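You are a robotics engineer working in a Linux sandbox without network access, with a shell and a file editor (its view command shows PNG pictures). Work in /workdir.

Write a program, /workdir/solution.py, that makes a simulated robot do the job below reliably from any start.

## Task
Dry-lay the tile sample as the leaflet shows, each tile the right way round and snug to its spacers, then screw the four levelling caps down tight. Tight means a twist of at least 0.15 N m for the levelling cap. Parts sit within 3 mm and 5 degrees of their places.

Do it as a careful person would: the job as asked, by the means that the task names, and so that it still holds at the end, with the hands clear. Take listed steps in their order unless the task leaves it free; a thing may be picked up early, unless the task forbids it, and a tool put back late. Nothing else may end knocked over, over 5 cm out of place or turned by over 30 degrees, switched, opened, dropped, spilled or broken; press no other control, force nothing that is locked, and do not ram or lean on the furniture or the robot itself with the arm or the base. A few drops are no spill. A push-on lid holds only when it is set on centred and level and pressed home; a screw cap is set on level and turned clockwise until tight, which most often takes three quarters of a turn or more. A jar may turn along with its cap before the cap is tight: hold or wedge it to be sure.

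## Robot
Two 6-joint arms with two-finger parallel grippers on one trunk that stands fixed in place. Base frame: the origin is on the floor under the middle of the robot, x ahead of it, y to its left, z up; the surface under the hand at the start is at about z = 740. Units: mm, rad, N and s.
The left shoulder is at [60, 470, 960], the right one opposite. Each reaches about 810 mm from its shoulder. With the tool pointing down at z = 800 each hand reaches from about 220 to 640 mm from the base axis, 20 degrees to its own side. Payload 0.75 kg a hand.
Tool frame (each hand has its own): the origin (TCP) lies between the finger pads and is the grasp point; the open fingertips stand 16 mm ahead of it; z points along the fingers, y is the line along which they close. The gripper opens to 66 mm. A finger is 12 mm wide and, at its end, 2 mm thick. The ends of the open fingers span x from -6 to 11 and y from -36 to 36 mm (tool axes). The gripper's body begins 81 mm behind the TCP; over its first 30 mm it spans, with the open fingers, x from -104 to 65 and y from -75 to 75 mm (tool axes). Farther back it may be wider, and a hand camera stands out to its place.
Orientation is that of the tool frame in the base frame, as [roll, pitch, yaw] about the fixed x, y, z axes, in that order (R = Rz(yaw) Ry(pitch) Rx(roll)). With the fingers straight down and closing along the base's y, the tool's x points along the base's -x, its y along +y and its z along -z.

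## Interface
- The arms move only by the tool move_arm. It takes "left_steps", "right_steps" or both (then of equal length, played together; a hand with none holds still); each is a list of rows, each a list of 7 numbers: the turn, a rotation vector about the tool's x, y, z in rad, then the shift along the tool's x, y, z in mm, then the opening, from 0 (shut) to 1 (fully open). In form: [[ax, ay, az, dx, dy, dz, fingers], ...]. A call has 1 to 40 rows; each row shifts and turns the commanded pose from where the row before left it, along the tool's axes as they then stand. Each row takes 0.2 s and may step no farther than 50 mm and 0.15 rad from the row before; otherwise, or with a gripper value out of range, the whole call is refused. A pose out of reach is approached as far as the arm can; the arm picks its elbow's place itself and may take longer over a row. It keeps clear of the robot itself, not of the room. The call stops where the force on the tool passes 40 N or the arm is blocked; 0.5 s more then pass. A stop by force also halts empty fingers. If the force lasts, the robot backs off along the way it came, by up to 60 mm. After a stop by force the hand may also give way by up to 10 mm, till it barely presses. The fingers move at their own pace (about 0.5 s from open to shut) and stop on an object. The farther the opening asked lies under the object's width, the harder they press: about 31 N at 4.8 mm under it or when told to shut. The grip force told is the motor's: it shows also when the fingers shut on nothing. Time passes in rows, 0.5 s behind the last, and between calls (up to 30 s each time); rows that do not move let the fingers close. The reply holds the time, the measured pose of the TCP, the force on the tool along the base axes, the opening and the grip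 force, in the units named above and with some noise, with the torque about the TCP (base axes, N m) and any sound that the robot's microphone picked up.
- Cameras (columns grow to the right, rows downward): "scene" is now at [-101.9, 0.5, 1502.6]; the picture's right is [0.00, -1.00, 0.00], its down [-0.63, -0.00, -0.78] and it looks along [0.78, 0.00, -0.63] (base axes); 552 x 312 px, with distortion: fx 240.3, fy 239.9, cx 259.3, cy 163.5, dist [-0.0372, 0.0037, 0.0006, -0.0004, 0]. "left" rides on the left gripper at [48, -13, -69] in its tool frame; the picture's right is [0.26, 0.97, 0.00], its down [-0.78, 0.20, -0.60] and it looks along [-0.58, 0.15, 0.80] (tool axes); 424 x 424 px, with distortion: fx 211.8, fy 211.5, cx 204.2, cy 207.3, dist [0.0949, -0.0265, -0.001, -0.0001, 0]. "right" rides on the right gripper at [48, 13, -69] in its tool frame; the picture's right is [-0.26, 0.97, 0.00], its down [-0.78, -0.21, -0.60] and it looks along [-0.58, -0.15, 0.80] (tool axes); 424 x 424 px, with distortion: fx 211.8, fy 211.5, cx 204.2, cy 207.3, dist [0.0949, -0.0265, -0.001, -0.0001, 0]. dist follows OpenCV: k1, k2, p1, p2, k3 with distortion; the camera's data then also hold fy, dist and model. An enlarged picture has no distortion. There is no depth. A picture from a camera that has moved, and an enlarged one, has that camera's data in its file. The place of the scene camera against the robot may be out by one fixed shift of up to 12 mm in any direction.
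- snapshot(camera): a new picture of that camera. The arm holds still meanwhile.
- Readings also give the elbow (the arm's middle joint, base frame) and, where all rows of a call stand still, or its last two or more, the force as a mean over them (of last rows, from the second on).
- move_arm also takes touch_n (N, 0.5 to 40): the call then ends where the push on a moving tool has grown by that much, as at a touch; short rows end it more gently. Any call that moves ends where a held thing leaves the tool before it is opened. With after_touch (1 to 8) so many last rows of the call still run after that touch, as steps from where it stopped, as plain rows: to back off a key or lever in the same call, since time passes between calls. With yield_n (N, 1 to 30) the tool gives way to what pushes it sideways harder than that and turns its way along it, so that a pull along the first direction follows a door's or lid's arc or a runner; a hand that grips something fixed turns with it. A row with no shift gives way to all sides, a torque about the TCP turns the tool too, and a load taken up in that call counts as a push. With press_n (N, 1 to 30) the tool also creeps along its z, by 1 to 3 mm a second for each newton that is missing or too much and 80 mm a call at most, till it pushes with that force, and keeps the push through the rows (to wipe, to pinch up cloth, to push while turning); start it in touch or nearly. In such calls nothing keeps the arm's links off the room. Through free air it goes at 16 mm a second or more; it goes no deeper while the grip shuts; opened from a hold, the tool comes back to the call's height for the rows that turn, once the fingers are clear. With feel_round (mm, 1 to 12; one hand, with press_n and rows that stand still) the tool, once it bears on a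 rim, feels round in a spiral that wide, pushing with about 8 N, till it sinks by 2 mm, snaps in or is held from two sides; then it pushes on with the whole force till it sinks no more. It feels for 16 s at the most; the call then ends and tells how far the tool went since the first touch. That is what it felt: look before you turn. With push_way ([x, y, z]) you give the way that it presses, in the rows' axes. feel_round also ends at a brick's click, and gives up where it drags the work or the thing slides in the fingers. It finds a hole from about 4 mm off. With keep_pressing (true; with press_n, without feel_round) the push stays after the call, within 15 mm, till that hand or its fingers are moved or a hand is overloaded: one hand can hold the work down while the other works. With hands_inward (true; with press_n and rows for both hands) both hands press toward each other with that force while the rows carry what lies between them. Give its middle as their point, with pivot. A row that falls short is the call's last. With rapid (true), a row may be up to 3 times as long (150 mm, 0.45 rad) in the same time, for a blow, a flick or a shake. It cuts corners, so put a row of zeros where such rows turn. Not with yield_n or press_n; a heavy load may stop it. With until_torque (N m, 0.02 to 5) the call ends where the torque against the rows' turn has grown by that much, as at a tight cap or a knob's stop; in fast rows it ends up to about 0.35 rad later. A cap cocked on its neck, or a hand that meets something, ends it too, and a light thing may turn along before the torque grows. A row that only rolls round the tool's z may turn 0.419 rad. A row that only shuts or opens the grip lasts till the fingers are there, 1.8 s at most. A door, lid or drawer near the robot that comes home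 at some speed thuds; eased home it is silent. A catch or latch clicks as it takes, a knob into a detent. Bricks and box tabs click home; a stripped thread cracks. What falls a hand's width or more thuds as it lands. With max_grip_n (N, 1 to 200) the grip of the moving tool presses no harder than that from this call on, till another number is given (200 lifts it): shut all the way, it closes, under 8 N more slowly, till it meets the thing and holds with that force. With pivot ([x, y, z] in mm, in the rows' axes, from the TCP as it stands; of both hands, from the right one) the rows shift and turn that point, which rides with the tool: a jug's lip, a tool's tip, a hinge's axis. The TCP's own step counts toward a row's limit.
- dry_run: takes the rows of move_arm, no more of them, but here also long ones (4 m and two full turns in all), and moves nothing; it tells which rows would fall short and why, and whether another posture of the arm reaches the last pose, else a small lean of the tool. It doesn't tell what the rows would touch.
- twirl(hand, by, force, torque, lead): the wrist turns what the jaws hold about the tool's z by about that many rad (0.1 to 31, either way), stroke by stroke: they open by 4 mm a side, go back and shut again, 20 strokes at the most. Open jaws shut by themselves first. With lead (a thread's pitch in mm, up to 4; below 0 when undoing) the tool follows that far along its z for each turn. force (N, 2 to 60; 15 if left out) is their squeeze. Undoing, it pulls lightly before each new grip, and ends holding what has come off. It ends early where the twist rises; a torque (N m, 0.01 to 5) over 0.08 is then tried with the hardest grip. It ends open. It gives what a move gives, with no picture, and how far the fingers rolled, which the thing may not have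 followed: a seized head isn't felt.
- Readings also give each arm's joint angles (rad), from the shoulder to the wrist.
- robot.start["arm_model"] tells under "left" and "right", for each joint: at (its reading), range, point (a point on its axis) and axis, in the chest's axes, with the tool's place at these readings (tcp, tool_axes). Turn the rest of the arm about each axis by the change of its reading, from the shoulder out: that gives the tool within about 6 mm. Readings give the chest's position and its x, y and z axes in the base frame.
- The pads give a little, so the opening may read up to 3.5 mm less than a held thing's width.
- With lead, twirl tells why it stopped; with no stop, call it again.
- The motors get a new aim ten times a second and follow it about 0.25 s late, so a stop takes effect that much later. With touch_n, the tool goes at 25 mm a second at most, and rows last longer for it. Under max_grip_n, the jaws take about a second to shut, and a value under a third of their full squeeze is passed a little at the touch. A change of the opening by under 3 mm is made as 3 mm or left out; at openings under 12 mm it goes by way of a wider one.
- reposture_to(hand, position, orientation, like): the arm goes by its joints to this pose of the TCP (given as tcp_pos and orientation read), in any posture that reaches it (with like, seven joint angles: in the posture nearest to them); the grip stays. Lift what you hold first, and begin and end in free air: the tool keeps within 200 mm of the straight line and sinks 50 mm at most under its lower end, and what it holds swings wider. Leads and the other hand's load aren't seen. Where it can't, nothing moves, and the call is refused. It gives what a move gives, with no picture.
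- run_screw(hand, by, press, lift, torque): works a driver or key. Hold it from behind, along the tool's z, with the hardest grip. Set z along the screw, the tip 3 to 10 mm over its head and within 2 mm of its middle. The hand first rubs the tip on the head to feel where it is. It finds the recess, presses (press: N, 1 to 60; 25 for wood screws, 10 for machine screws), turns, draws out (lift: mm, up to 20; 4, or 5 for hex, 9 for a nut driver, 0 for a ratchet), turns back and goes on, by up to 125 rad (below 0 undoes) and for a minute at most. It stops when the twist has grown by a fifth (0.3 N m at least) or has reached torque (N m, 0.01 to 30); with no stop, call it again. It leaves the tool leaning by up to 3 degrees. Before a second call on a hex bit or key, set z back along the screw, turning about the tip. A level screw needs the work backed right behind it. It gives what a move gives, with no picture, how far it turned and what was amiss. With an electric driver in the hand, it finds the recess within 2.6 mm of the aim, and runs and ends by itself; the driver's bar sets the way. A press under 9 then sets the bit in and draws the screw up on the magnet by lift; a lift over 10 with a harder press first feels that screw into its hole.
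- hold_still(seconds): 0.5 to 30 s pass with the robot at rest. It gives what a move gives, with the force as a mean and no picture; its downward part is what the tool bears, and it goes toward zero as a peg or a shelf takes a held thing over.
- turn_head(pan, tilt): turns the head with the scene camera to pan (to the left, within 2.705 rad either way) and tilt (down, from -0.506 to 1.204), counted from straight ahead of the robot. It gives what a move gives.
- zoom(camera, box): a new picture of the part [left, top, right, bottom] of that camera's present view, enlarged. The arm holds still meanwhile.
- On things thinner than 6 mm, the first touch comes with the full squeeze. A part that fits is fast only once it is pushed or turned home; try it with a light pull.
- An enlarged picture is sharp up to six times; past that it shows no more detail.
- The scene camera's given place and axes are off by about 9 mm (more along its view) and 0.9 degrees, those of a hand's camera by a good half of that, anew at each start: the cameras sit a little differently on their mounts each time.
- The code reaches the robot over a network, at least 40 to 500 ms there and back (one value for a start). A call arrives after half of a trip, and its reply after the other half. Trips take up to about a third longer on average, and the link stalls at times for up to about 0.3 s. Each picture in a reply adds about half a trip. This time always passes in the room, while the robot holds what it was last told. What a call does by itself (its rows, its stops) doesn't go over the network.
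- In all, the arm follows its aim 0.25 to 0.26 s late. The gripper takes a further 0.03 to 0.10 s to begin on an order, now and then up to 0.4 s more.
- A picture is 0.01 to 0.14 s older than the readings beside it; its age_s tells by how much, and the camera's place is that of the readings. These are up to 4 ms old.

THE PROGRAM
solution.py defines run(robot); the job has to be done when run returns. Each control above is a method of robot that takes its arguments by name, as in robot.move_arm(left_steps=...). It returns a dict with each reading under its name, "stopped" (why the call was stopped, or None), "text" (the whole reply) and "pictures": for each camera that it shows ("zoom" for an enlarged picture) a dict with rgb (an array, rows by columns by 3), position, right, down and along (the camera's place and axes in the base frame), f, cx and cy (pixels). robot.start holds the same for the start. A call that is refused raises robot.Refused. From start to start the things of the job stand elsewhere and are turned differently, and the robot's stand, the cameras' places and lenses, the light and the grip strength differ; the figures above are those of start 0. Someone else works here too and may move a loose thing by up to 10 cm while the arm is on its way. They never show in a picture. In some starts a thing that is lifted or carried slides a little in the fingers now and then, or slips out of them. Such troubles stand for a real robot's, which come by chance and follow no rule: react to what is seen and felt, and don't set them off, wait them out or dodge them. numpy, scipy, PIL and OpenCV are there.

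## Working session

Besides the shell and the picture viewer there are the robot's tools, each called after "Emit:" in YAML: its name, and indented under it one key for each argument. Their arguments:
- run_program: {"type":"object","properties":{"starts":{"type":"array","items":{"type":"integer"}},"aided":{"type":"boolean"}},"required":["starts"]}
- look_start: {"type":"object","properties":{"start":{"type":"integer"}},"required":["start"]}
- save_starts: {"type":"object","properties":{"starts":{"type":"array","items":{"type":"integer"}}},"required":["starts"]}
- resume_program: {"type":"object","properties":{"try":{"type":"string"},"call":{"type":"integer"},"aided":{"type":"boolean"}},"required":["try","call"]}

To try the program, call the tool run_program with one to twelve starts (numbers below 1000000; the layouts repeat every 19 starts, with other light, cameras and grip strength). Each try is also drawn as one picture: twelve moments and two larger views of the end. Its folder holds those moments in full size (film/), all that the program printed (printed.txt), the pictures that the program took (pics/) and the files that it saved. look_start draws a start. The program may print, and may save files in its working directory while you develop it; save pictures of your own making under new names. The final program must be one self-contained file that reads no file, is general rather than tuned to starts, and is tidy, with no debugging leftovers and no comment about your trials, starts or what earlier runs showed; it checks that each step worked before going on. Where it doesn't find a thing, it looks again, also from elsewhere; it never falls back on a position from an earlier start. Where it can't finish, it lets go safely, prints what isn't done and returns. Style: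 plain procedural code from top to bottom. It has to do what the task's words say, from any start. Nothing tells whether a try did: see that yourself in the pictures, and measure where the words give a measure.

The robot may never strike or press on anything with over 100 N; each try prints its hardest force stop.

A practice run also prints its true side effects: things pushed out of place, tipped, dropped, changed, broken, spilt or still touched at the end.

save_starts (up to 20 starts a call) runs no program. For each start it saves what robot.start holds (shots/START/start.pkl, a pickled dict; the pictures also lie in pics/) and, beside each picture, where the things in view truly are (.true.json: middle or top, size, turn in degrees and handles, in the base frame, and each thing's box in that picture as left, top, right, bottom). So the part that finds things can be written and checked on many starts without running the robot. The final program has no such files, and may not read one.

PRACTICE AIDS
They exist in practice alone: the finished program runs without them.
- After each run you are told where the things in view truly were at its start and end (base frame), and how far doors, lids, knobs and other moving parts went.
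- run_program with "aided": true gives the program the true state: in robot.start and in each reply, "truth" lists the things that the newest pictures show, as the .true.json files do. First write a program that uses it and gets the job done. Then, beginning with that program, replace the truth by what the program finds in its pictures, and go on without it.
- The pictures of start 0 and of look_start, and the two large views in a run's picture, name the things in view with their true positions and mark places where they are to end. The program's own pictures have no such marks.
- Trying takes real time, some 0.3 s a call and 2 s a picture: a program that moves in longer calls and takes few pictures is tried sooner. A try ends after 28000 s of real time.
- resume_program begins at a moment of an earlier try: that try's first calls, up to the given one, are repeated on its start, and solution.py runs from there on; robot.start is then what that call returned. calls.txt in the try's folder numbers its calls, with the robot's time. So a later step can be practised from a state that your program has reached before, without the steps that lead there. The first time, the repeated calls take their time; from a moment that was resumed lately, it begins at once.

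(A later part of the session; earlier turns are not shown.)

```bash
cd /workdir && cat src/c_arm.py src/d_look.py
```

```text
# ---------------------------------------------------------------- moving an arm

# An arm's error model: joint offsets, camera shift and turn, shift of the base, bending of three joints.
MODEL_SPREAD = np.r_[np.array([1.5, 1, 1, 3, 3, 3]) * DEG, [4] * 3, [0.45 * DEG] * 3, 20, 20, 4, [0.15 * DEG] * 3]
JOINT_RANGE = np.array([[-170, -100, 15, -170, 3, -173], [170, 69.9, 175, 170, 125, 173]]) * DEG
STIFFNESS = np.array([69, 220, 197, 75, 110, 10]) * 1000.0


class Trouble(Exception):
    """A step did not work out."""


def reading_of(reply, hand):
    return pose(Rotation.from_euler("xyz", reply[hand + "_orientation"]).as_matrix(), reply[hand + "_tcp_pos"])


def new_arm(robot, hand):
    read = reading_of(robot.start, hand)
    mount = inv(read) @ given_camera(robot.start["pictures"][hand])
    return {"robot": robot, "hand": hand, "read": read, "aim": read, "mounts": [mount], "mount": mount.copy(),
            "plain view": robot.start["pictures"][hand],
            "width": robot.start[hand + "_grip_width"], "opening": FULL_OPEN, "reply": robot.start,
            "model": np.zeros(len(MODEL_SPREAD)), "views": [], "way": np.zeros(6), "held": None,
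            "displaced": np.eye(4)}


def joint_errors(model, q):
    fore = np.sin(q[1] + q[2])
    tool = np.sin(q[1] + q[2] + q[4])
    return model[:6] + np.array([0, model[15] * 3 * (np.sin(q[1] + ELBOW_SET) - 0.8), model[16] * (2 * fore + tool - 2.3),
                                 0, model[17] * 2 * (tool - 0.3), 0])


def true_pose(arm, read=None, model=None):
    """Where the tool truly is at a reading."""
    model = arm["model"] if model is None else model
    q = joints_for(arm["hand"], arm["read"] if read is None else read)
    return shift(*model[12:15]) @ forward(arm["hand"], q + joint_errors(model, q))


def joints_to_read(arm, M):
    """What the joints read when the tool truly is at M."""
    q = joints_for(arm["hand"], shift(*-arm["model"][12:15]) @ M)
    return q - joint_errors(arm["model"], q)


def can_reach(arm, M, spare=0.0):
    if not 240 < norm(wrist_of(M) - arm["model"][12:15] - shoulder(arm["hand"])) < WRIST_REACH - spare:
        return False
    q = joints_to_read(arm, M) / DEG
    return q[1] < 69 and abs(q[3]) < 80 and 12 < q[4] < 118 and abs(q[5]) < 166


def lead(arm, q, way):
    """How far the command has to lie beyond the joints to move them the given ways against friction and weight."""
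    out = norm(forward(arm["hand"], q)[:2, 3] - shoulder(arm["hand"])[:2])
    friction = np.array([0.25, 0.1 + 0.0012 * out, 0.42, 0.15, 0.1, 0.2]) * DEG
    return np.array([0, 0.06 - 0.0024 * out, -0.68, 0, -0.12, 0]) * DEG + way * friction


def aim_for(arm, command):
    """The pose to command for these joint angles; a command beyond a joint's range would be lost track of."""
    return forward(arm["hand"], np.clip(command, *JOINT_RANGE))


def take_reply(arm, reply):
    hand = arm["hand"]
    arm.update(reply=reply, read=reading_of(reply, hand), width=reply[hand + "_grip_width"])
    if reply["stopped"]:
        arm.update(aim=arm["read"], way=np.zeros(6))
    return reply["stopped"]


def send(arm, aims, still=0):
    """Commands a series of poses, as the motors read them; gives the reason if the arm was stopped."""
    rows, last = [], arm["aim"]
    for aim in aims:
        step = difference(last, aim)
        n = int(np.ceil(max(norm(step[:3]) / 48, norm(step[3:]) / 0.145, 1e-3)))
        for k in range(n):
            turned = nudge(step * k / n)[:3, :3]
            rows.append([*(step[3:] / n), *(turned.T @ step[:3] / n), arm["opening"] / FULL_OPEN])
        last = aim
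    rows += [[0, 0, 0, 0, 0, 0, arm["opening"] / FULL_OPEN]] * still
    arm["aim"] = last
    for k in range(0, len(rows), 40):
        steps = {arm["hand"] + "_steps": [[float(v) for v in row] for row in rows[k:k + 40]]}
        stopped = take_reply(arm, arm["robot"].move_arm(**steps))
        if stopped:
            note("stopped", arm["hand"], stopped)  #DEV
            return stopped
    return None


def follow(arm, poses, still=0, wrench=np.zeros(6)):
    """Takes the tool through true poses, one a row, while its tip exerts a wrench (N, N mm; base axes)."""
    turning = joints_for(arm["hand"], arm["read"])
    aims = []
    for M in poses:
        q = joints_to_read(arm, M)
        moving = abs(q - turning) > 0.05 * DEG
        arm["way"] = np.where(moving, np.sign(q - turning), arm["way"])
        turning = np.where(moving, q, turning)
        aims.append(aim_for(arm, q + lead(arm, q, arm["way"]) + jacobian(arm["hand"], q).T @ wrench / STIFFNESS))
    return send(arm, aims, still)


def eased(n):
    t = np.arange(1, n + 1) / n
    return 0.3 * t + 0.7 * t * t * (3 - 2 * t)


def straight(A, B, step=18.0, turn=0.08):
    """Poses that take the fingertips in a line from A to B."""
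    a, b = apply(A, TIP), apply(B, TIP)
    spin = difference(A, B)[3:]
    n = int(np.ceil(max(norm(b - a) / step, norm(spin) / turn, 1e-3)))
    return [tool_at(a + t * (b - a), (A @ nudge(np.r_[0, 0, 0, t * spin]))[:3, :3]) for t in eased(n)]


def miss_of(arm, goal, point=TIP):
    """Shift of a tool point and turn, in base axes, that would bring the tool to the goal."""
    M = true_pose(arm)
    return np.r_[apply(goal, point) - apply(M, point), rotvec(goal[:3, :3] @ M[:3, :3].T)]


def settle(arm, goal, level=1.0, height=1.5, angle=0.8 * DEG, point=TIP, tries=8):
    """Trims the pose till it is within the tolerances, with as few of the stiff big joints as will do."""
    hand = arm["hand"]
    weights = 1 / np.array([level, level, height, angle, angle, angle])
    for attempt in range(tries + 1):
        miss = miss_of(arm, goal, point) * weights
        if max(norm(miss[:2]), abs(miss[2]), norm(miss[3:])) < 1:
            note("  settled", attempt, miss[:3] / weights[:3], miss[3:] / weights[3:] / DEG)  #DEV
            return True
        if attempt == tries:
            break
        q = joints_for(hand, arm["read"])
        J = jacobian(hand, q, point) * weights[:, None]
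        options = []
        for used in itertools.product((False, True), repeat=3):
            used = np.r_[used, [True] * 3]
            dq = np.zeros(6)
            dq[used] = np.linalg.solve(J[:, used].T @ J[:, used] + np.eye(used.sum()) * 300, J[:, used].T @ miss)
            scatter = np.where(dq * arm["way"] < 0, 0.14, 0.07) * DEG * used * norm(J, axis=0)
            options.append((norm(J @ dq - miss) ** 2 + norm(scatter[:3]) ** 2 * 0.6, dq))
        dq = min(options, key=lambda option: option[0])[1]
        moving = abs(dq) > 0.03 * DEG
        way = np.where(moving, np.sign(dq), arm["way"])
        command = joints_for(hand, arm["aim"]) + dq * moving + 0.8 * (lead(arm, q, way) - lead(arm, q, arm["way"]))
        if attempt:
            command += np.where(stuck & (way == arm["way"]) & moving, way * 0.08 * DEG, 0)
        arm["way"] = way
        if send(arm, [aim_for(arm, command)], still=2):
            return False
        stuck = moving & ((joints_for(hand, arm["read"]) - q) * way < 0.35 * abs(dq))
    note("  not settled", miss[:3] / weights[:3], miss[3:] / weights[3:] / DEG)  #DEV
    return False


def sink(arm, depth):
    """Lowers a settled tool slowly; joints that hardly have to move keep their trim."""
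    q = joints_for(arm["hand"], arm["read"])
    dq = joints_to_read(arm, shift(0, 0, -depth) @ true_pose(arm)) - q
    way = np.where(abs(dq) > 0.04 * depth * DEG, np.sign(dq), arm["way"])
    command = joints_for(arm["hand"], arm["aim"]) + 0.9 * (lead(arm, q, way) - lead(arm, q, arm["way"]))
    arm["way"] = way
    return send(arm, [aim_for(arm, command + t * dq) for t in np.linspace(0, 1, int(depth / 1.5) + 1)], still=2)


def go_to(arm, goal, step=18.0, still=2):
    """A straight move through free air."""
    if follow(arm, straight(true_pose(arm), goal, step), still):
        raise Trouble("the %s arm was stopped: %s" % (arm["hand"], arm["reply"]["stopped"]))
    note("  go", arm["hand"], apply(goal, TIP), "miss", miss_of(arm, goal)[:3])  #DEV


def set_fingers(arm, opening, still=3):
    arm["opening"] = float(np.clip(opening, 0, FULL_OPEN))
    send(arm, [], still)
    return arm["width"]


def swing(hand, A, B):
    """Poses from A to B that stay within reach and within the wrist's range, and keep a held thing level."""
    ends = []
    for M in (A, B):
        heading = heading_of(M)
        lean = np.arctan2(M[:3, 2] @ rot_z(heading)[:, 0], -M[2, 2])
        w = wrist_of(M) - shoulder(hand)
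        waist = np.arctan2(w[1], w[0])
        ends.append(np.r_[waist, np.hypot(w[0], w[1]), M[2, 3], wrap(heading - waist), lean,
                          rotvec(leaning(heading, lean).T @ M[:3, :3])])
    change = ends[1] - ends[0]
    turn = max(abs(change[0] + change[3]) + abs(change[4]), 1.3 * abs(change[3]))
    poses = []
    for t in eased(int(np.ceil(max(norm(B[:3, 3] - A[:3, 3]) / 24, turn / 0.1, 2)))):
        waist, out, z, heading, lean, *rest = ends[0] + t * change
        R = leaning(waist + heading, lean) @ nudge(np.r_[0, 0, 0, rest])[:3, :3]
        height = z - HAND * R[2, 2] - shoulder(hand)[2]
        out = min(out, np.sqrt((WRIST_REACH + 2) ** 2 - height ** 2))
        poses.append(pose(R, shoulder(hand) + rot_z(waist) @ (out, 0, height) + HAND * R[:, 2]))
    return poses


# ---------------------------------------------------------------- keeping clear

def finger_outline(width, side, depth=66.0):
    """Points on the surface of one wedge-shaped finger, in the tool's frame."""
    back = np.arange(0, depth, 4.0)
    half, thick = TIP_HALF_WIDTH + 0.36 * back, 2 + 0.36 * back
    return np.vstack([np.c_[TIP[0] + u * half, side * (width / 2 + v * thick), TIP[2] - back]
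                      for u, v in ((-1, 0), (-1, 1), (1, 0), (1, 1), (1, 0.5), (0, 0), (0, 1))])


@functools.lru_cache(maxsize=64)
def hand_balls(hand, width):
    """The hand as balls (x, y, z, radius) in the tool's frame: fingers, camera, bracket, wrist and rail."""
    fingers = np.vstack([finger_outline(width, side) for side in (-1, 1)])
    balls = [(54, 14 * SIDE[hand], -77, 17), (40, 8 * SIDE[hand], -85, 8), (-80, 0, -130, 36), (0, 0, -170, 50)]
    balls += [(x, y, -92, 14) for x in (-12, 24) for y in range(-66, 67, 22)]
    balls += [(x, side * (width / 2 + y), -58, 12) for x in (-10, 22) for y in (8, 18) for side in (-1, 1)]
    return np.vstack([np.c_[fingers, np.zeros(len(fingers))], balls])


@functools.lru_cache(maxsize=4)
def part_balls(kind):
    """The lower outline of a part as balls in its own frame."""
    if kind == "cap":
        a = np.arange(12) * np.pi / 6
        return np.c_[FLANGE_RADIUS * np.cos(a), FLANGE_RADIUS * np.sin(a), 0 * a - CAP_HEIGHT, 0 * a]
    steps = np.linspace(-TILE_HALF, TILE_HALF, 9)
    return np.array([(x, y, -TILE_THICK, 0) for x in steps for y in steps])


def moved_balls(M, balls):
    return np.c_[apply(M, balls[:, :3]), balls[:, 3]]


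def prism(M, half_x, half_y, rounding=0.0):
    return M[0, 3], M[1, 3], M[2, 3], yaw_of(M), half_x, half_y, rounding


def spacers(job):
    prisms = []
    for k in range(4):
        M = job["board"] @ flat(0, 0, 0, k * QUARTER) @ shift(PITCH / 2, PITCH / 2, 0)
        low = M @ shift(0, 0, -5)
        prisms += [prism(M @ shift(0, 0, POST_TOP), 0, 0, POST_RADIUS), prism(low, SPACER_ARM, 1.5), prism(low, 1.5, SPACER_ARM)]
    return prisms


def part_prisms(part):
    M = part["pose"]
    if part["kind"] == "cap":
        return [prism(M, 0, 0, CAP_RADIUS), prism(M @ shift(0, 0, FLANGE_HEIGHT - CAP_HEIGHT), 0, 0, FLANGE_RADIUS)]
    return [prism(M, TILE_HALF, TILE_HALF)]


def obstacles(job, without=None, above=0.0):
    """All that stands higher than a level, as upright prisms: top centre, yaw, half sizes and rounding."""
    board = job["board"]
    prisms = spacers(job) + [prism(board, TILE_HALF, TILE_HALF), prism(board @ shift(0, 0, -TILE_THICK), BOARD_HALF, BOARD_HALF)]
    for part in job["parts"]:
        if part is not without:
            prisms += part_prisms(part)
    return np.array([p for p in prisms if p[2] > above + 5])


def distances(balls, prisms):
    """Level distance and height of each ball's centre from each prism."""
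    dx, dy = balls[:, None, 0] - prisms[:, 0], balls[:, None, 1] - prisms[:, 1]
    c, s = np.cos(prisms[:, 3]), np.sin(prisms[:, 3])
    x, y = abs(c * dx + s * dy) - prisms[:, 4], abs(c * dy - s * dx) - prisms[:, 5]
    level = np.hypot(np.maximum(x, 0), np.maximum(y, 0)) + np.minimum(np.maximum(x, y), 0) - prisms[:, 6]
    return level, balls[:, None, 2] - prisms[:, 2]


def clearance(balls, prisms):
    level, above = distances(balls, prisms)
    gap = np.hypot(np.maximum(level, 0), np.maximum(above, 0)) + np.minimum(np.maximum(level, above), 0)
    return (gap - balls[:, None, 3]).min()


def rise_needed(balls, prisms, beside, over):
    level, above = distances(balls, prisms)
    return np.where(level - balls[:, None, 3] < beside, over + balls[:, None, 3] - above, -1e3).max()


def travel(job, arm, goal, still=2):
    """Takes the hand, with what it holds, up, across and down to the goal, clear of all that stands about."""
    start = true_pose(arm)
    balls = hand_balls(arm["hand"], arm["width"])
    held = arm["held"]
    if held:
        balls = np.vstack([balls, moved_balls(held["in_tool"], part_balls(held["kind"]))])
    prisms = np.vstack([obstacles(job, held), prism(shift(0, 0, TABLE_Z + CAP_HEIGHT - 6), 5e3, 5e3)])
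    across = [start] + swing(arm["hand"], start, goal)
    lifts = np.array([max(0.0, rise_needed(moved_balls(M, balls), prisms, 22, 14 if held else 24)) for M in across])
    heights = np.array([M[2, 3] for M in across]) + lifts
    heights = np.minimum(np.maximum.accumulate(heights), np.maximum.accumulate(heights[::-1])[::-1])
    heights = np.max([np.r_[heights[1:], heights[-1]], heights, np.r_[heights[0], heights[:-1]]], axis=0)
    across = [shift(0, 0, z - M[2, 3]) @ M for M, z in zip(across, heights)]
    path = straight(start, across[0], 14) + across[1:] + straight(across[-1], goal, 14)
    if follow(arm, path, still):
        raise Trouble("the %s arm was stopped: %s" % (arm["hand"], arm["reply"]["stopped"]))
    note("  travel", arm["hand"], apply(goal, TIP), "miss", miss_of(arm, goal)[:3], "rows", len(path))  #DEV


def parking(hand):
    """A pose out of the head camera's view of the table and out of the other hand's way."""
    return pose(leaning(0.0, 0.0), (310, -470 * SIDE[hand], 960))


def park(job, arm):
    """Parks the hand, and commands that pose outright so that the sum of its steps starts afresh."""
    robot, hand = job["robot"], arm["hand"]
    if norm(true_pose(arm)[:3, 3] - parking(hand)[:3, 3]) > 60:
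        travel(job, arm, parking(hand), still=0)
        aim = arm["aim"]
        note("  park lag", (joints_for(arm["hand"], aim) - joints_for(arm["hand"], arm["read"])) / DEG)  #DEV
        with contextlib.suppress(robot.Refused):
            take_reply(arm, robot.reposture_to(hand=hand, position=aim[:3, 3].tolist(), like=arm["reply"][hand + "_joint angles"],
                                               orientation=Rotation.from_matrix(aim[:3, :3]).as_euler("xyz").tolist()))
        arm.update(way=np.zeros(6), displaced=np.eye(4))

# ---------------------------------------------------------------- looking

def box_around(pic, camera, middle, half, aspect):
    """The pixel box of a camera's plain picture that holds a ball about a point."""
    P = apply(inv(camera), middle)
    rows, columns = pic["rgb"].shape[:2]
    high = min(half * pic["f"] / max(P[2], 30.0), rows / 2)
    wide = min(high * aspect, columns / 2)
    u, v = np.clip(project(pic, P), (wide, high), (columns - wide, rows - high))
    return [int(u - wide), int(v - high), int(u + wide), int(v + high)]


def hide(pic, P):
    """Marks what lies behind some points, given in the camera's frame, as hidden."""
    P = P[P[:, 2] > 8]
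    if len(P):
        cv2.fillConvexPoly(pic["hidden"], cv2.convexHull(project(pic, P).clip(-3000, 3000).astype(np.int32)), 1)


def hand_picture(arm, middle=None, half=60.0):
    """A picture of a hand's camera, enlarged about a point if one is given, and the camera's true pose."""
    robot, hand = arm["robot"], arm["hand"]
    in_tool = nudge(arm["model"][6:12]) @ arm["mount"]
    if middle is None:
        pic = robot.snapshot(camera=hand)["pictures"][hand]
    else:
        box = box_around(arm["plain view"], true_pose(arm) @ in_tool, middle, half, 1.0)
        pic = robot.zoom(camera=hand, box=box)["pictures"]["zoom"]
    pic = dict(pic, read=given_camera(pic) @ inv(arm["mount"]), in_tool=in_tool)
    pic["hidden"] = np.zeros(pic["rgb"].shape[:2], np.uint8)
    for side in (-1, 1):
        hide(pic, apply(inv(in_tool), finger_outline(arm["width"], side)))
    return pic, true_pose(arm, pic["read"]) @ in_tool


def upright_outline(radius, low, high):
    return [(*rot_z(a)[:2, 0] * radius, z) for a in np.arange(12) * QUARTER / 3 for z in (low, high)]


def hide_caps(pic, camera, poses):
    for M in poses:
        hide(pic, apply(inv(camera) @ M, upright_outline(FLANGE_RADIUS, -CAP_HEIGHT, 0)))


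def tile_picture(job, arm):
    """A plain picture of a hand's camera in which posts and caps count as hiding what is behind them."""
    pic, camera = hand_picture(arm)
    for k in range(4):
        post = inv(camera) @ arm["displaced"] @ place_of(job, "cap", k) @ shift(0, 0, -CAP_HEIGHT)
        hide(pic, apply(post, upright_outline(POST_RADIUS + 0.6, 0, POST_TOP)))
    hide_caps(pic, camera, [true_pose(arm) @ part["in_tool"] if part is arm["held"] else part["pose"] for part in job["parts"]
                            if part["kind"] == "cap" and (part is arm["held"] or part["place"] is not None)])
    return pic, camera


def head_picture(job, middle, half):
    """An enlarged picture of the head camera about a point, and the camera's true pose."""
    robot = job["robot"]
    box = box_around(job["head view"], job["head fix"] @ given_camera(job["head view"]), middle, half, 1.75)
    pic = robot.zoom(camera="scene", box=box)["pictures"]["zoom"]
    return dict(pic, hidden=np.zeros(pic["rgb"].shape[:2], np.uint8)), job["head fix"] @ given_camera(pic)


def find_board(job):
    """Finds the board with the head camera, and corrects that camera's pose by it."""
    robot = job["robot"]
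    for pan, tilt in ((0.0, 0.82), (0.15, 0.7), (-0.15, 0.95)):
        robot.turn_head(pan=pan, tilt=tilt)
        robot.hold_still(seconds=0.5)
        job["head view"] = robot.snapshot(camera="scene")["pictures"]["scene"]
        job["head fix"] = np.eye(4)
        pic, camera = head_picture(job, (500, 0, FACE_Z), 230)
        for guess in tile_candidates(pic, camera, "centre", (500, 0, FACE_Z), (200, 300), np.arange(-40, 45, 8) * DEG, 3):
            pic, camera = head_picture(job, guess[:3, 3], 135)
            guess = fit_part(pic, camera, "centre", guess, (10, 10, 5, 0.01, 0.01, 0.1))[0]
            seen, share, _ = fit_part(pic, camera, "centre", guess, (20, 20, 15, 0.03, 0.03, 0.1))
            note("board", seen[:3, 3], yaw_of(seen) / DEG, share)  #DEV
            if share > 0.45:
                ray = seen[:3, 3] - camera[:3, 3]
                job["board"] = flat(*(seen[:2, 3] + 0.6 * ray[:2] / ray[2] * (FACE_Z - seen[2, 3])), FACE_Z, yaw_of(seen))
                job["head fix"] = job["board"] @ inv(seen)
                return
    raise Trouble("the board was not found")


def refit_model(arm):
    """Fits the arm's error model to all its views of the board."""
    def misses(x):
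        model = x * MODEL_SPREAD
        in_tool = nudge(model[6:12]) @ arm["mount"]
        return np.concatenate([x] + [
            weight @ difference(board, true_pose(arm, given @ inv(arm["mount"]), model) @ in_tool @ seen)
            for given, seen, board, weight in arm["views"]])

    result = least_squares(misses, arm["model"] / MODEL_SPREAD, loss="soft_l1", f_scale=2.0, max_nfev=15)
    arm["model"] = result.x * MODEL_SPREAD
    return np.sqrt(np.mean(result.fun[len(MODEL_SPREAD):] ** 2))


def view_board(job, arm, doubt):
    """Measures the board from where the hand is and adds that view to the arm's; doubt is in mm."""
    pic, camera = hand_picture(arm)
    board = job["board"]
    turn = doubt / 250
    guesses = [board]
    if doubt > 4:
        yaws = yaw_of(board) + np.arange(-12, 13, 4) * DEG
        guesses = tile_candidates(pic, camera, "centre", board[:3, 3], (2 * doubt + 10,) * 2, yaws, 2)
    for guess in guesses:
        spread = (doubt, doubt, doubt, turn, turn, turn)
        if doubt > 4:
            middle = MARKS["centre"][norm(MARKS["centre"][:, :2], axis=1) < PITCH]
            guess = fit_marks(pic, camera, guess, middle, spread, (7, 4, 2.5))[0]
        seen, share, covariance = fit_part(pic, camera, "centre", guess, np.multiply(spread, 3), 8 if doubt > 4 else 4)
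        note("  view", round(share, 2), difference(board, seen) * [1, 1, 1, 57, 57, 57], np.sqrt(np.diag(covariance)) * [1, 1, 1, 57, 57, 57])  #DEV
        if share > 0.4:
            covariance = covariance + np.diag(np.r_[[0.2] * 3, [0.07 * DEG] * 3] ** 2)
            arm["mounts"].append(inv(arm["read"]) @ given_camera(pic))
            arm["mount"][:3, 3] = np.median([M[:3, 3] for M in arm["mounts"]], axis=0)
            arm["views"].append((given_camera(pic), inv(camera) @ seen, board, np.linalg.cholesky(inv(covariance)).T))
            return True
    return False


def calibrate(job, arm):
    """Looks at the board from several postures to learn where the hand and its camera truly are."""
    hand, middle = arm["hand"], job["board"][:3, 3]
    toward = bearing(hand, middle)
    fit = np.inf
    postures = ((0, 15, 170), (-45, 10, 150), (45, 10, 150), (0, 35, 130), (-35, 32, 140), (35, 32, 140),
                (0, -5, 190), (-70, 0, 170), (70, 0, 170), (-20, 22, 200), (20, 22, 120), (0, 25, 160))
    for heading, lean, height in postures:
        R = leaning(toward + heading * DEG * SIDE[hand], lean * DEG)
        camera_at = arm["mount"][:3, 3]
        for back in range(60, 260, 10):
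            eye = middle + (0, 0, height) - rot_z(toward + 0.6 * heading * DEG * SIDE[hand])[:, 0] * back
            goal = tool_at(eye, R, camera_at)
            if can_reach(arm, goal, 12):
                break
        else:
            continue
        goal[2, 3] = max(goal[2, 3], FACE_Z + 75)
        travel(job, arm, goal, still=4)
        if view_board(job, arm, (20, 12, 8, 5)[len(arm["views"])] if len(arm["views"]) < 4 else 4):
            fit = refit_model(arm)
        if len(arm["views"]) >= 8 and fit < 1.5:
            break
    note("model", hand, round(fit, 2), arm["model"][:6] / DEG, arm["model"][6:9], arm["model"][9:12] / DEG, arm["model"][12:15], arm["model"][15:] / DEG)  #DEV
    if len(arm["views"]) < 5 or fit > 3:
        raise Trouble("the %s hand's camera could not make out the board" % hand)


def good_fit(kind, share, expected=False):
    return share > (0.42 if kind == "cap" else 0.58 if expected else 0.68)


def measure(pic, camera, kind, guess, doubt, tilt=0.02):
    """The pose of a part that is expected within some mm of a guess, or None if it is not seen there."""
    spread = (doubt, doubt, 3, tilt, tilt, 0 if kind == "cap" else 0.1)
    M, share, _ = fit_part(pic, camera, kind, guess, spread, doubt + 2)
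    if share < (0.55 if kind == "cap" else 0.85):
        if kind == "cap":
            guesses = [guess @ shift(*(doubt * rot_z(k * QUARTER)[:, 0])) for k in range(4)]
        else:
            yaws = yaw_of(guess) + np.arange(-15, 16, 5) * DEG
            guesses = tile_candidates(pic, camera, kind, guess[:3, 3], (doubt + 6,) * 2, yaws, 2)
        fits = [fit_part(pic, camera, kind, other, spread, 5)[:2] for other in guesses]
        M, share = max(fits + [(M, share)], key=lambda fit: fit[1])
    note("  measure", kind, "share %.2f" % share, difference(guess, M) * [1, 1, 1, 57, 57, 57])  #DEV
    return M if good_fit(kind, share, expected=True) else None


def look_at(job, arm, kind, guess, doubt, tilt=0.02):
    """Measures a part with a hand's camera."""
    view = hand_picture(arm, apply(guess, (0, 0, -CAP_HEIGHT / 2)), 40 + doubt) if kind == "cap" else tile_picture(job, arm)
    return measure(*view, kind, guess, doubt, tilt)


def board_in(job, arm, pic, camera, without=None):
    """How a hand's picture shows the board displaced; the arm's small errors displace all else alike."""
    laid = [moved_marks(inv(job["board"]) @ part["pose"], MARKS[part["kind"]]) for part in job["parts"]
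            if part["kind"] != "cap" and part is not without and (part["kind"], part["place"]) in job["passed"]]
    B, hit, cov = fit_marks(pic, camera, arm["displaced"] @ job["board"], np.vstack([MARKS["centre"]] + laid),
                            (1.2, 1.2, 1.2, 0.006, 0.006, 0.006), (7, 4, 2.5, 2))
    note("  board", hit.sum(), difference(job["board"], B) * [1, 1, 1, 57, 57, 57], np.sqrt(np.diag(cov))[:3])  #DEV
    arm["displaced"] = B @ inv(job["board"])
    return arm["displaced"]


def levelled(M):
    return flat(*M[:3, 3], yaw_of(M))


def height_of(kind):
    return CAP_HEIGHT if kind == "cap" else TILE_THICK


def place_of(job, kind, k):
    """Where the k-th part of a kind belongs."""
    at = (PITCH / 2, PITCH / 2, CAP_HEIGHT) if kind == "cap" else (*HOME[kind], 0)
    return job["board"] @ flat(0, 0, 0, k * QUARTER) @ shift(*at)


def offset_of(place, M):
    """How far a pose is off a place, in the place's axes: x, y and yaw."""
    D = inv(place) @ M
    return np.array([D[0, 3], D[1, 3], yaw_of(D)])


def parts_in(job, pic, camera, middle, half, ground):
    """The tiles and caps that a picture shows about a point, standing on the table or on the board."""
    found = []
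    for kind in ("edge", "corner", "cap"):
        level = np.r_[middle[:2], ground + height_of(kind)]
        if kind == "cap":
            guesses = cap_candidates(pic, camera, level, half, 10)
        else:
            guesses = tile_candidates(pic, camera, kind, level, half, np.arange(0, 360, 10) * DEG, 9, 2.0)
            guesses += [place_of(job, kind, k) for k in range(4) if ground > TABLE_Z]
        for guess in guesses:
            M, share, _ = fit_part(pic, camera, kind, guess, (6, 6, 0, 0, 0, 0 if kind == "cap" else 0.15))
            on_board = abs(offset_of(job["board"], M)[:2]).max() < BOARD_HALF
            if (0.3 if kind == "cap" else 0.6) < share < (0.5 if kind == "cap" else 0.85) and on_board == (ground > TABLE_Z): note("  cand", kind, M[:3, 3], round(yaw_of(M) / DEG, 1), round(share, 2))  #DEV
            if good_fit(kind, share) and on_board == (ground > TABLE_Z):
                found.append({"kind": kind, "pose": M, "share": share, "place": None})
    return found


def part_at(job, kind, k):
    return next((part for part in job["parts"] if part["kind"] == kind and part["place"] == k), None)


def note_places(job):
    """Notes for each place the tile that lies in it, or by it and turned so that it can be slid in."""
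    pairs = []
    for part, k in itertools.product(job["parts"], range(4)):
        if part["kind"] != "cap" and part["pose"][2, 3] > FACE_Z - 5:
            x, y, yaw = offset_of(place_of(job, part["kind"], k), part["pose"])
            if abs(yaw) < 30 * DEG and x > -6 and (y > -6 or part["kind"] == "edge"):
                pairs.append((np.hypot(x, y), part, k))
    for _, part, k in sorted(pairs, key=lambda pair: pair[0]):
        if part_at(job, part["kind"], k) is None:
            part["place"] = k


def caps_on_posts(job, pic, camera):
    """The caps that a picture shows on the posts, each at its height."""
    caps = []
    for k in range(4):
        fits = [fit_part(pic, camera, "cap", shift(0, 0, height) @ place_of(job, "cap", k), (0.3, 0.3, 4, 0, 0, 0), 3)[:2]
                for height in (0, THREAD_START / 2, THREAD_START, POST_TOP)]
        M, share = max(fits, key=lambda fit: fit[1])
        if share > 0.25: note("  post", k, "share %.2f height %.2f" % (share, cap_gap(M)))  #DEV
        if good_fit("cap", share):
            caps.append({"kind": "cap", "pose": M, "share": 1 + share, "place": k})
    return caps


def cap_gap(M):
    """How high a cap's foot is over the tiles."""
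    return M[2, 3] - CAP_HEIGHT - FACE_Z


def survey(job):
    """Clears the head camera's view and finds all parts anew."""
    for arm in job["arms"].values():
        park(job, arm)
    job["robot"].hold_still(seconds=0.5)
    centre = job["board"][:3, 3]
    pic, camera = head_picture(job, centre, 140)
    seen, share, _ = fit_part(pic, camera, "centre", job["board"], (2, 2, 2, 0.005, 0.005, 0.005), 4)
    note("  head board", "share %.2f" % share, difference(job["board"], seen) * [1, 1, 1, 57, 57, 57])  #DEV
    if share > 0.4:
        camera = job["board"] @ inv(seen) @ camera
    found = caps_on_posts(job, pic, camera)
    hide_caps(pic, camera, [cap["pose"] for cap in found])
    found += parts_in(job, pic, camera, centre, (BOARD_HALF, BOARD_HALF), BOARD_Z)
    for side in (-1, 1):
        middle = centre + (20, side * 280, -10)
        found += parts_in(job, *head_picture(job, middle, 185), middle, (290, 300), TABLE_Z)
    job["parts"] = []
    for part in sorted(found, key=lambda part: -part["share"]):
        if all(norm(part["pose"][:2, 3] - other["pose"][:2, 3]) > (30 if "cap" in (part["kind"], other["kind"]) else 45)
               for other in job["parts"]):
            job["parts"].append(part)
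    note_places(job)
    note("survey", "".join(sorted(p["kind"][:2] if p["kind"] != "edge" else "E" for p in job["parts"])).replace("ca", "K").replace("co", "C"), "min share %.2f" % min(p["share"] for p in job["parts"] if p["kind"] != "cap"), *["%s%d(%.1f %.1f %.1f)" % (p["kind"][0], p["place"], *(offset_of(place_of(job, p["kind"], p["place"]), p["pose"]) * [1, 1, 57.3])) for p in sorted(job["parts"], key=lambda p: (p["kind"] != "edge", p["place"] or 0)) if p["place"] is not None and p["kind"] != "cap"])  #DEV
```

```bash
cd /workdir && cat src/e_plan.py src/f_carry.py
```

```text
# ---------------------------------------------------------------- planning

GRIP = np.array([4.4, 0.0, 9.0])
LOW_TIP, HIGH_TIP = TIP + (TIP_HALF_WIDTH, 0, 0), TIP - (TIP_HALF_WIDTH, 0, 0)
LEANS = (6, 15, 23, 30, 35, 40)
RELAY_COST, SWING_COST = 20.0, 1.0
OPEN_TO_TAKE = {"edge": FULL_OPEN, "corner": FULL_OPEN, "cap": 54.0}
OPEN_TO_LEAVE = {"edge": 63.0, "corner": 63.0, "cap": 46.0}


def grip_of(kind, turn, lean, along, raised):
    """A part's pose in the tool's frame when it is held by its sides."""
    G = tool_at(along * rot_z(turn)[:, 0], leaning(turn, lean), GRIP)
    G[2, 3] += (9.5 if kind == "cap" else 3.5) + raised - height_of(kind) - apply(G, [LOW_TIP, HIGH_TIP])[:, 2].min()
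    return inv(G)


def grips_for(kind):
    """All grips on a part, each with its cost."""
    if kind == "cap":
        choices = [0], LEANS + (45, 50), (0, -4), (0, 6)
    else:
        choices = range(4), LEANS, (0, -16, 16), (0, 4)
    return [(8 * (lean / 40) ** 4 + min(abs(along), 4) + 1.5 * raised, grip_of(kind, k * QUARTER, lean * DEG, along, raised))
            for k, lean, along, raised in itertools.product(*choices)]


def strain(arm, G):
    """How awkward a tool pose is for an arm; infinite where it is out of reach."""
    if not can_reach(arm, G):
        return np.inf
    q = joints_to_read(arm, G) / DEG
    return (max(0, q[1] - 60) / 3 + 2 * max(0, q[1] - 66) + max(0, 40 - q[2]) / 4
            + (q[3] / 50) ** 2 + max(0, abs(q[4] - 62) - 30) / 5 + (q[5] / 90) ** 2)


def hand_cost(job, arm, G, opening, prisms):
    """The strain of a tool pose, and more where the hand has little room or comes near the leaflet behind the board."""
    cost = strain(arm, G)
    if cost < np.inf:
        balls = moved_balls(G, hand_balls(arm["hand"], opening))
        room = clearance(balls, prisms)
        cost += np.inf if room < 2 else 3 * max(0, 6 - room)
        cost += max(0, (balls[:, 0] + balls[:, 3]).max() - job["board"][0, 3] - BOARD_HALF - 10) / 3
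    return cost


def around(job, part, M):
    """What stands in the way of a part at pose M."""
    return obstacles(job, part, M[2, 3] - height_of(part["kind"]))


def way_to_hold(job, arm, part, M, grip, opening):
    """The cost of holding a part at M with a grip, and the part's pose; a cap may be held from any side."""
    poses = [M] if part["kind"] != "cap" else [
        flat(*M[:3, 3], bearing(arm["hand"], M[:3, 3]) + turn * DEG) for turn in range(-90, 91, 15)]
    prisms = around(job, part, M)
    return min(((hand_cost(job, arm, P @ inv(grip), opening, prisms), P) for P in poses), key=lambda way: way[0])


def landings(job, kind, k):
    """Free poses on the board from which a tile can be slid to its place, cheapest first."""
    place = place_of(job, kind, k)
    prisms = obstacles(job, above=BOARD_Z)
    if kind == "corner":
        outs = (4.5, 8, 11, 15, 20, 26, 33, 40, 46)
        offsets = [(x, y, yaw, 0.6 * np.hypot(x, y) + 1.5 * abs(yaw))
                   for x, y, yaw in itertools.product(outs, outs, (0, -8, 8, -16, 16, -24, 24))]
    else:
        offsets = [(x, side * y, -side * yaw, 0.35 * np.hypot(x, y) + 6 * (y > 12) + SWING_COST * (yaw - 2.5)) for x, y, yaw, side in itertools.product(
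            (11, 13, 15, 18, 21, 26, 33, 40, 46), range(3, 100, 6), (2.5, 7, 12, 17, 22), (-1, 1))]
    found = []
    for x, y, yaw, cost in offsets:
        M = place @ flat(x, y, 0, yaw * DEG)
        balls = moved_balls(M, part_balls(kind))
        if clearance(balls, prisms) > 2.9 and balls[:, 0].max() < job["board"][0, 3] + BOARD_HALF + 4:
            found.append((cost, M))
    return sorted(found, key=lambda landing: landing[0])


def tile_endings(job, kind, k):
    """The good ways to set a tile down by its place: cost, arm, grip and pose."""
    prisms = obstacles(job, above=BOARD_Z)
    spots = landings(job, kind, k)
    endings = []
    for arm in job["arms"].values():
        for grip_cost, grip in grips_for(kind):
            best, to_tool = (np.inf, None), inv(grip)
            for cost, M in spots:
                if cost > best[0]:
                    break
                best = min(best, (cost + hand_cost(job, arm, M @ to_tool, OPEN_TO_LEAVE[kind], prisms), M), key=lambda way: way[0])
            if best[0] < np.inf:
                endings.append((grip_cost + best[0], arm, grip, best[1]))
    return sorted(endings, key=lambda ending: ending[0])


def stroke_for(job, arm, cap, top, grip):
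    """The widest range of headings, from high to low, through which a hand can turn a cap; with its cost."""
    prisms = obstacles(job, cap)
    prisms = prisms[np.hypot(prisms[:, 0] - top[0], prisms[:, 1] - top[1]) > CAP_RADIUS]
    headings = bearing(arm["hand"], top) + np.arange(60, -61, -5) * DEG
    costs = [hand_cost(job, arm, flat(*top, heading) @ inv(grip), OPEN_TO_LEAVE["cap"], prisms) for heading in headings]
    return min(((np.mean(costs[i:j + 1]) + 1200 / (5 * (j - i)), headings[i], headings[j])
                for i in range(len(headings)) for j in range(i + 4, min(i + 19, len(headings)))), key=lambda stroke: stroke[0])


def cap_endings(job, k, cap=None):
    """The good ways to put a cap on a post: cost, arm, grip and pose."""
    top = place_of(job, "cap", k)[:3, 3]
    endings = []
    for arm in job["arms"].values():
        for grip_cost, grip in grips_for("cap"):
            cost, first, last = stroke_for(job, arm, cap, top, grip)
            if cost < np.inf:
                endings.append((grip_cost + cost, arm, grip, flat(*top, (first + last) / 2)))
    return sorted(endings, key=lambda ending: ending[0])


def free_spots(job, part):
    """Places on the table with room for a part, nearest to it first."""
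    board = job["board"]
    prisms = obstacles(job, part, TABLE_Z)
    spots = [apply(board, (x, y, TABLE_Z + height_of(part["kind"]) - FACE_Z))
             for x in range(-170, 101, 30) for y in range(-360, 361, 30)]
    need = FLANGE_RADIUS + 12 if part["kind"] == "cap" else TILE_HALF + 8
    spots = [spot for spot in spots if distances(np.r_[spot, 0][None], prisms)[0].min() > need]
    return sorted(spots, key=lambda spot: norm(spot - part["pose"][:3, 3]))


def takings(job, part):
    """The ways to take a part where it lies, cheapest first: cost, arm, grip and pose."""
    ways = []
    for arm in job["arms"].values():
        for grip_cost, grip in grips_for(part["kind"]):
            cost, M = way_to_hold(job, arm, part, part["pose"], grip, OPEN_TO_TAKE[part["kind"]])
            if cost < np.inf:
                ways.append((grip_cost + cost, arm, grip, M))
    return sorted(ways, key=lambda way: way[0])


def plan_relay(job, part, endings):
    """The cheapest move that lays a part on the table so that one of the endings can take it from there."""
    kind, best = part["kind"], (np.inf,)
    firsts = takings(job, part)
    good = 0
    for spot in free_spots(job, part) if firsts else []:
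        before = best[0]
        prisms = around(job, part, shift(*spot))
        for yaw in [0] if kind == "cap" else np.arange(0, 360, 15) * DEG + yaw_of(job["board"]):
            M = flat(*spot, yaw)
            if clearance(moved_balls(M, part_balls(kind)), prisms) < 8:
                continue
            then = min(cost + 1.5 * way_to_hold(job, arm, part, M, grip, OPEN_TO_TAKE[kind] + 4)[0] for cost, arm, grip, _ in endings)
            for cost, arm, grip, start in firsts:
                if then + cost >= best[0]:
                    break
                more, goal = way_to_hold(job, arm, part, M, grip, OPEN_TO_TAKE[kind])
                if then + cost + more < best[0]:
                    best = (then + cost + more, part, arm, grip, start, goal)
        good += before < np.inf
        if good > 8:
            break
    return best


def plan_move(job, kind, k):
    """The next move that brings a loose part to place k: part, arm, grip, its pose now and after; and whether it arrives."""
    loose = [part for part in job["parts"] if part["kind"] == kind and part["place"] is None]
    endings = cap_endings(job, k) if kind == "cap" else tile_endings(job, kind, k)
    if not loose or not endings:
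        raise Trouble("no loose %s was found" % kind if endings else "its place is out of reach")
    best = (np.inf,)
    for part in loose:
        for cost, arm, grip, goal in endings:
            more, start = way_to_hold(job, arm, part, part["pose"], grip, OPEN_TO_TAKE[kind])
            if cost + more < best[0]:
                best = (cost + more, part, arm, grip, start, goal)
    arrives = True
    if best[0] > endings[0][0] + RELAY_COST + 10:
        endings = [ending for ending in endings if ending[0] < endings[0][0] + 15][:8]
        hands = {ending[1]["hand"] for ending in endings}
        for part in sorted(loose, key=lambda part: min(norm(part["pose"][:3, 3] - shoulder(hand)) for hand in hands)):
            relay = plan_relay(job, part, endings)
            if relay[0] + RELAY_COST < best[0]:
                best, arrives = (relay[0] + RELAY_COST, *relay[1:]), False
            if best[0] < endings[0][0] + RELAY_COST + 20:
                break
    if best[0] == np.inf:
        raise Trouble("no %s lies where a hand can take it" % kind)
    note("plan", kind, k, "cost %.1f of %.1f" % (best[0], endings[0][0]), best[2]["hand"], "arrives" if arrives else "relay", best[4][:2, 3])  #DEV
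    return (*best[1:], arrives)


def press_cost(job, arm, G, opening, prisms):
    """Like the hand's cost; but a nearly stretched arm also controls its pressing badly."""
    stretch = norm(wrist_of(G) - arm["model"][12:15] - shoulder(arm["hand"]))
    return hand_cost(job, arm, G, opening, prisms) + max(0, stretch - 550) / 3


def rim_margin(grip, opening):
    """How far the pressing fingertips are inside the tile's rim."""
    return TILE_HALF - abs(apply(inv(grip), [LOW_TIP + (0, side * (opening / 2 + 1), 0) for side in (-1, 1)])[:, :2]).max()


def plan_press(job, tile, path):
    """How to press two fingertips on a tile so as to slide it along as much of a path as can be: arm, opening, grip."""
    prisms = obstacles(job, tile, FACE_Z)
    M, choices = path[0], []
    for arm, lean, turn, opening, along, aside in itertools.product(
            job["arms"].values(), (23, 30, 35, 39, 42), (0, -6, 6, -12, 12, -20, 20, -30, 30), (56, 50, 43, 36, 28, 20, 13), (0, -8, -16, -23), (0, -6, 6, -12, 12)):
        heading = bearing(arm["hand"], M[:3, 3]) + turn * DEG
        grip = inv(tool_at(M[:3, 3] + rot_z(heading) @ (along, aside, 0), leaning(heading, lean * DEG), LOW_TIP)) @ M
        if rim_margin(grip, opening) > 4.5:
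            cost = ((lean - 32) / 8) ** 2 + abs(turn) / 6 + abs(50 - opening) / 2 + np.hypot(along, aside) / 1.5
            choices.append((cost, arm, opening, grip))
            INFO[id(grip)] = (lean, turn, opening, along, aside)  #DEV
    best = (np.inf,)
    for cost, arm, opening, grip in sorted(choices, key=lambda choice: choice[0]):
        worst = 0
        for done, P in enumerate(path):
            worst = max(worst, press_cost(job, arm, P @ inv(grip), opening, prisms))
            if cost + worst >= best[0]:
                break
            left = len(path) - 1 - done
            total = cost + worst + (15 + 7 * left) * (left > 0)
            if done >= min(2, len(path) - 1) and total < best[0]:
                best = (total, arm, opening, grip)
                chosen = INFO[id(grip)], left  #DEV
    if best[0] == np.inf:
        raise Trouble("no hand can reach the tile to slide it")
    note("press plan", best[1]["hand"], chosen, "cost %.1f" % best[0])  #DEV
    return best[1:]


# ---------------------------------------------------------------- taking and leaving parts

def holds(arm, kind):
    """Whether the shut fingers stand as wide as the part."""
    return arm["opening"] == 0 and -3.5 < arm["width"] - 2 * (CAP_RADIUS if kind == "cap" else TILE_HALF) < 1.5


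def work_with(job, arm):
    for other in job["arms"].values():
        if other is not arm:
            park(job, other)


def rise(arm, height):
    """Lifts the hand straight up, by at least about that much."""
    goal = shift(0, 0, height) @ true_pose(arm)
    go_to(arm, goal, 8, still=1)
    if miss_of(arm, goal)[2] > 4:
        settle(arm, goal, 8, 4, 4 * DEG, tries=3)


def take(job, arm, part, grip, start):
    """Looks at a part from above, takes it and lifts it."""
    kind = part["kind"]
    work_with(job, arm)
    arm["opening"] = OPEN_TO_TAKE[kind]
    travel(job, arm, shift(0, 0, 45) @ start @ inv(grip), still=3)
    seen = look_at(job, arm, kind, start, 5)
    if seen is None or norm(seen[:2, 3] - start[:2, 3]) > 9 or abs(offset_of(start, seen)[2]) > 8 * DEG:
        raise Trouble("the %s is no longer where it was seen" % kind)
    part["pose"] = levelled(seen)
    G = part["pose"] @ inv(grip)
    above = shift(0, 0, height_of(kind) + 2) @ G
    go_to(arm, above, 8)
    settle(arm, above, 1.2, 3.0, 1.2 * DEG)
    go_to(arm, G, 5)
    if abs(miss_of(arm, G)[2]) > 6:
        raise Trouble("the fingers did not get down beside the %s" % kind)
    settle(arm, G, 1.5, 1.2, 1.2 * DEG, tries=4)
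    set_fingers(arm, 0, 4)
    if not holds(arm, kind):
        raise Trouble("the fingers missed the %s" % kind)
    part["in_tool"] = inv(true_pose(arm)) @ part["pose"]
    part["in_tool"][1, 3] = 0
    part["from"], part["grip"], part["place"], arm["held"] = part["pose"], grip, None, part
    rise(arm, 18)


def check_hold(arm, pic, camera):
    """Measures how the held part sits in the fingers now."""
    part = arm["held"]
    seen = measure(pic, camera, part["kind"], true_pose(arm) @ part["in_tool"], 4, 0.06)
    if not holds(arm, part["kind"]):
        raise Trouble("the %s slipped out of the fingers" % part["kind"])
    if seen is not None:
        part["in_tool"] = inv(true_pose(arm)) @ seen
    return seen is not None


def let_go(job, arm, pose_left):
    """Opens the fingers a little and lifts them off the part."""
    part = arm["held"]
    set_fingers(arm, OPEN_TO_LEAVE[part["kind"]], 2)
    part["pose"], arm["held"] = pose_left, None
    rise(arm, height_of(part["kind"]) + 10)


def put_down(job, arm, grip, goal):
    """Sets the held part down at a pose on the board or the table."""
    part = arm["held"]
    kind, ground = part["kind"], goal[2, 3] - height_of(part["kind"])
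    G = goal @ inv(grip)
    balls = np.vstack([moved_balls(G, hand_balls(arm["hand"], FULL_OPEN)), moved_balls(goal, part_balls(kind))])
    lift = shift(0, 0, max(14, rise_needed(balls, around(job, part, goal), 7, 6)))
    travel(job, arm, lift @ G, still=3)
    pic, camera = hand_picture(arm, (true_pose(arm) @ part["in_tool"])[:3, 3] - (0, 0, 14) if kind == "cap" else None, 45)
    check_hold(arm, pic, camera)
    held = levelled(G @ part["in_tool"])
    G = goal @ inv(flat(*held[:3, 3], yaw_of(goal)) if kind == "cap" else held) @ G
    G[2, 3] += max(-2.0, ground + 0.5 - apply(G, [LOW_TIP, HIGH_TIP])[:, 2].min())
    settle(arm, lift @ G, 1.2, 3.0, 0.7 * DEG)
    if follow(arm, straight(true_pose(arm), G, 4), 2) or miss_of(arm, G)[2] < -6:
        raise Trouble("the %s did not get down" % kind)
    settle(arm, G, 3.0, 2.6, 1.5 * DEG, tries=2)
    let_go(job, arm, flat(*(true_pose(arm) @ part["in_tool"])[:2, 3], goal[2, 3], yaw_of(goal)))
```

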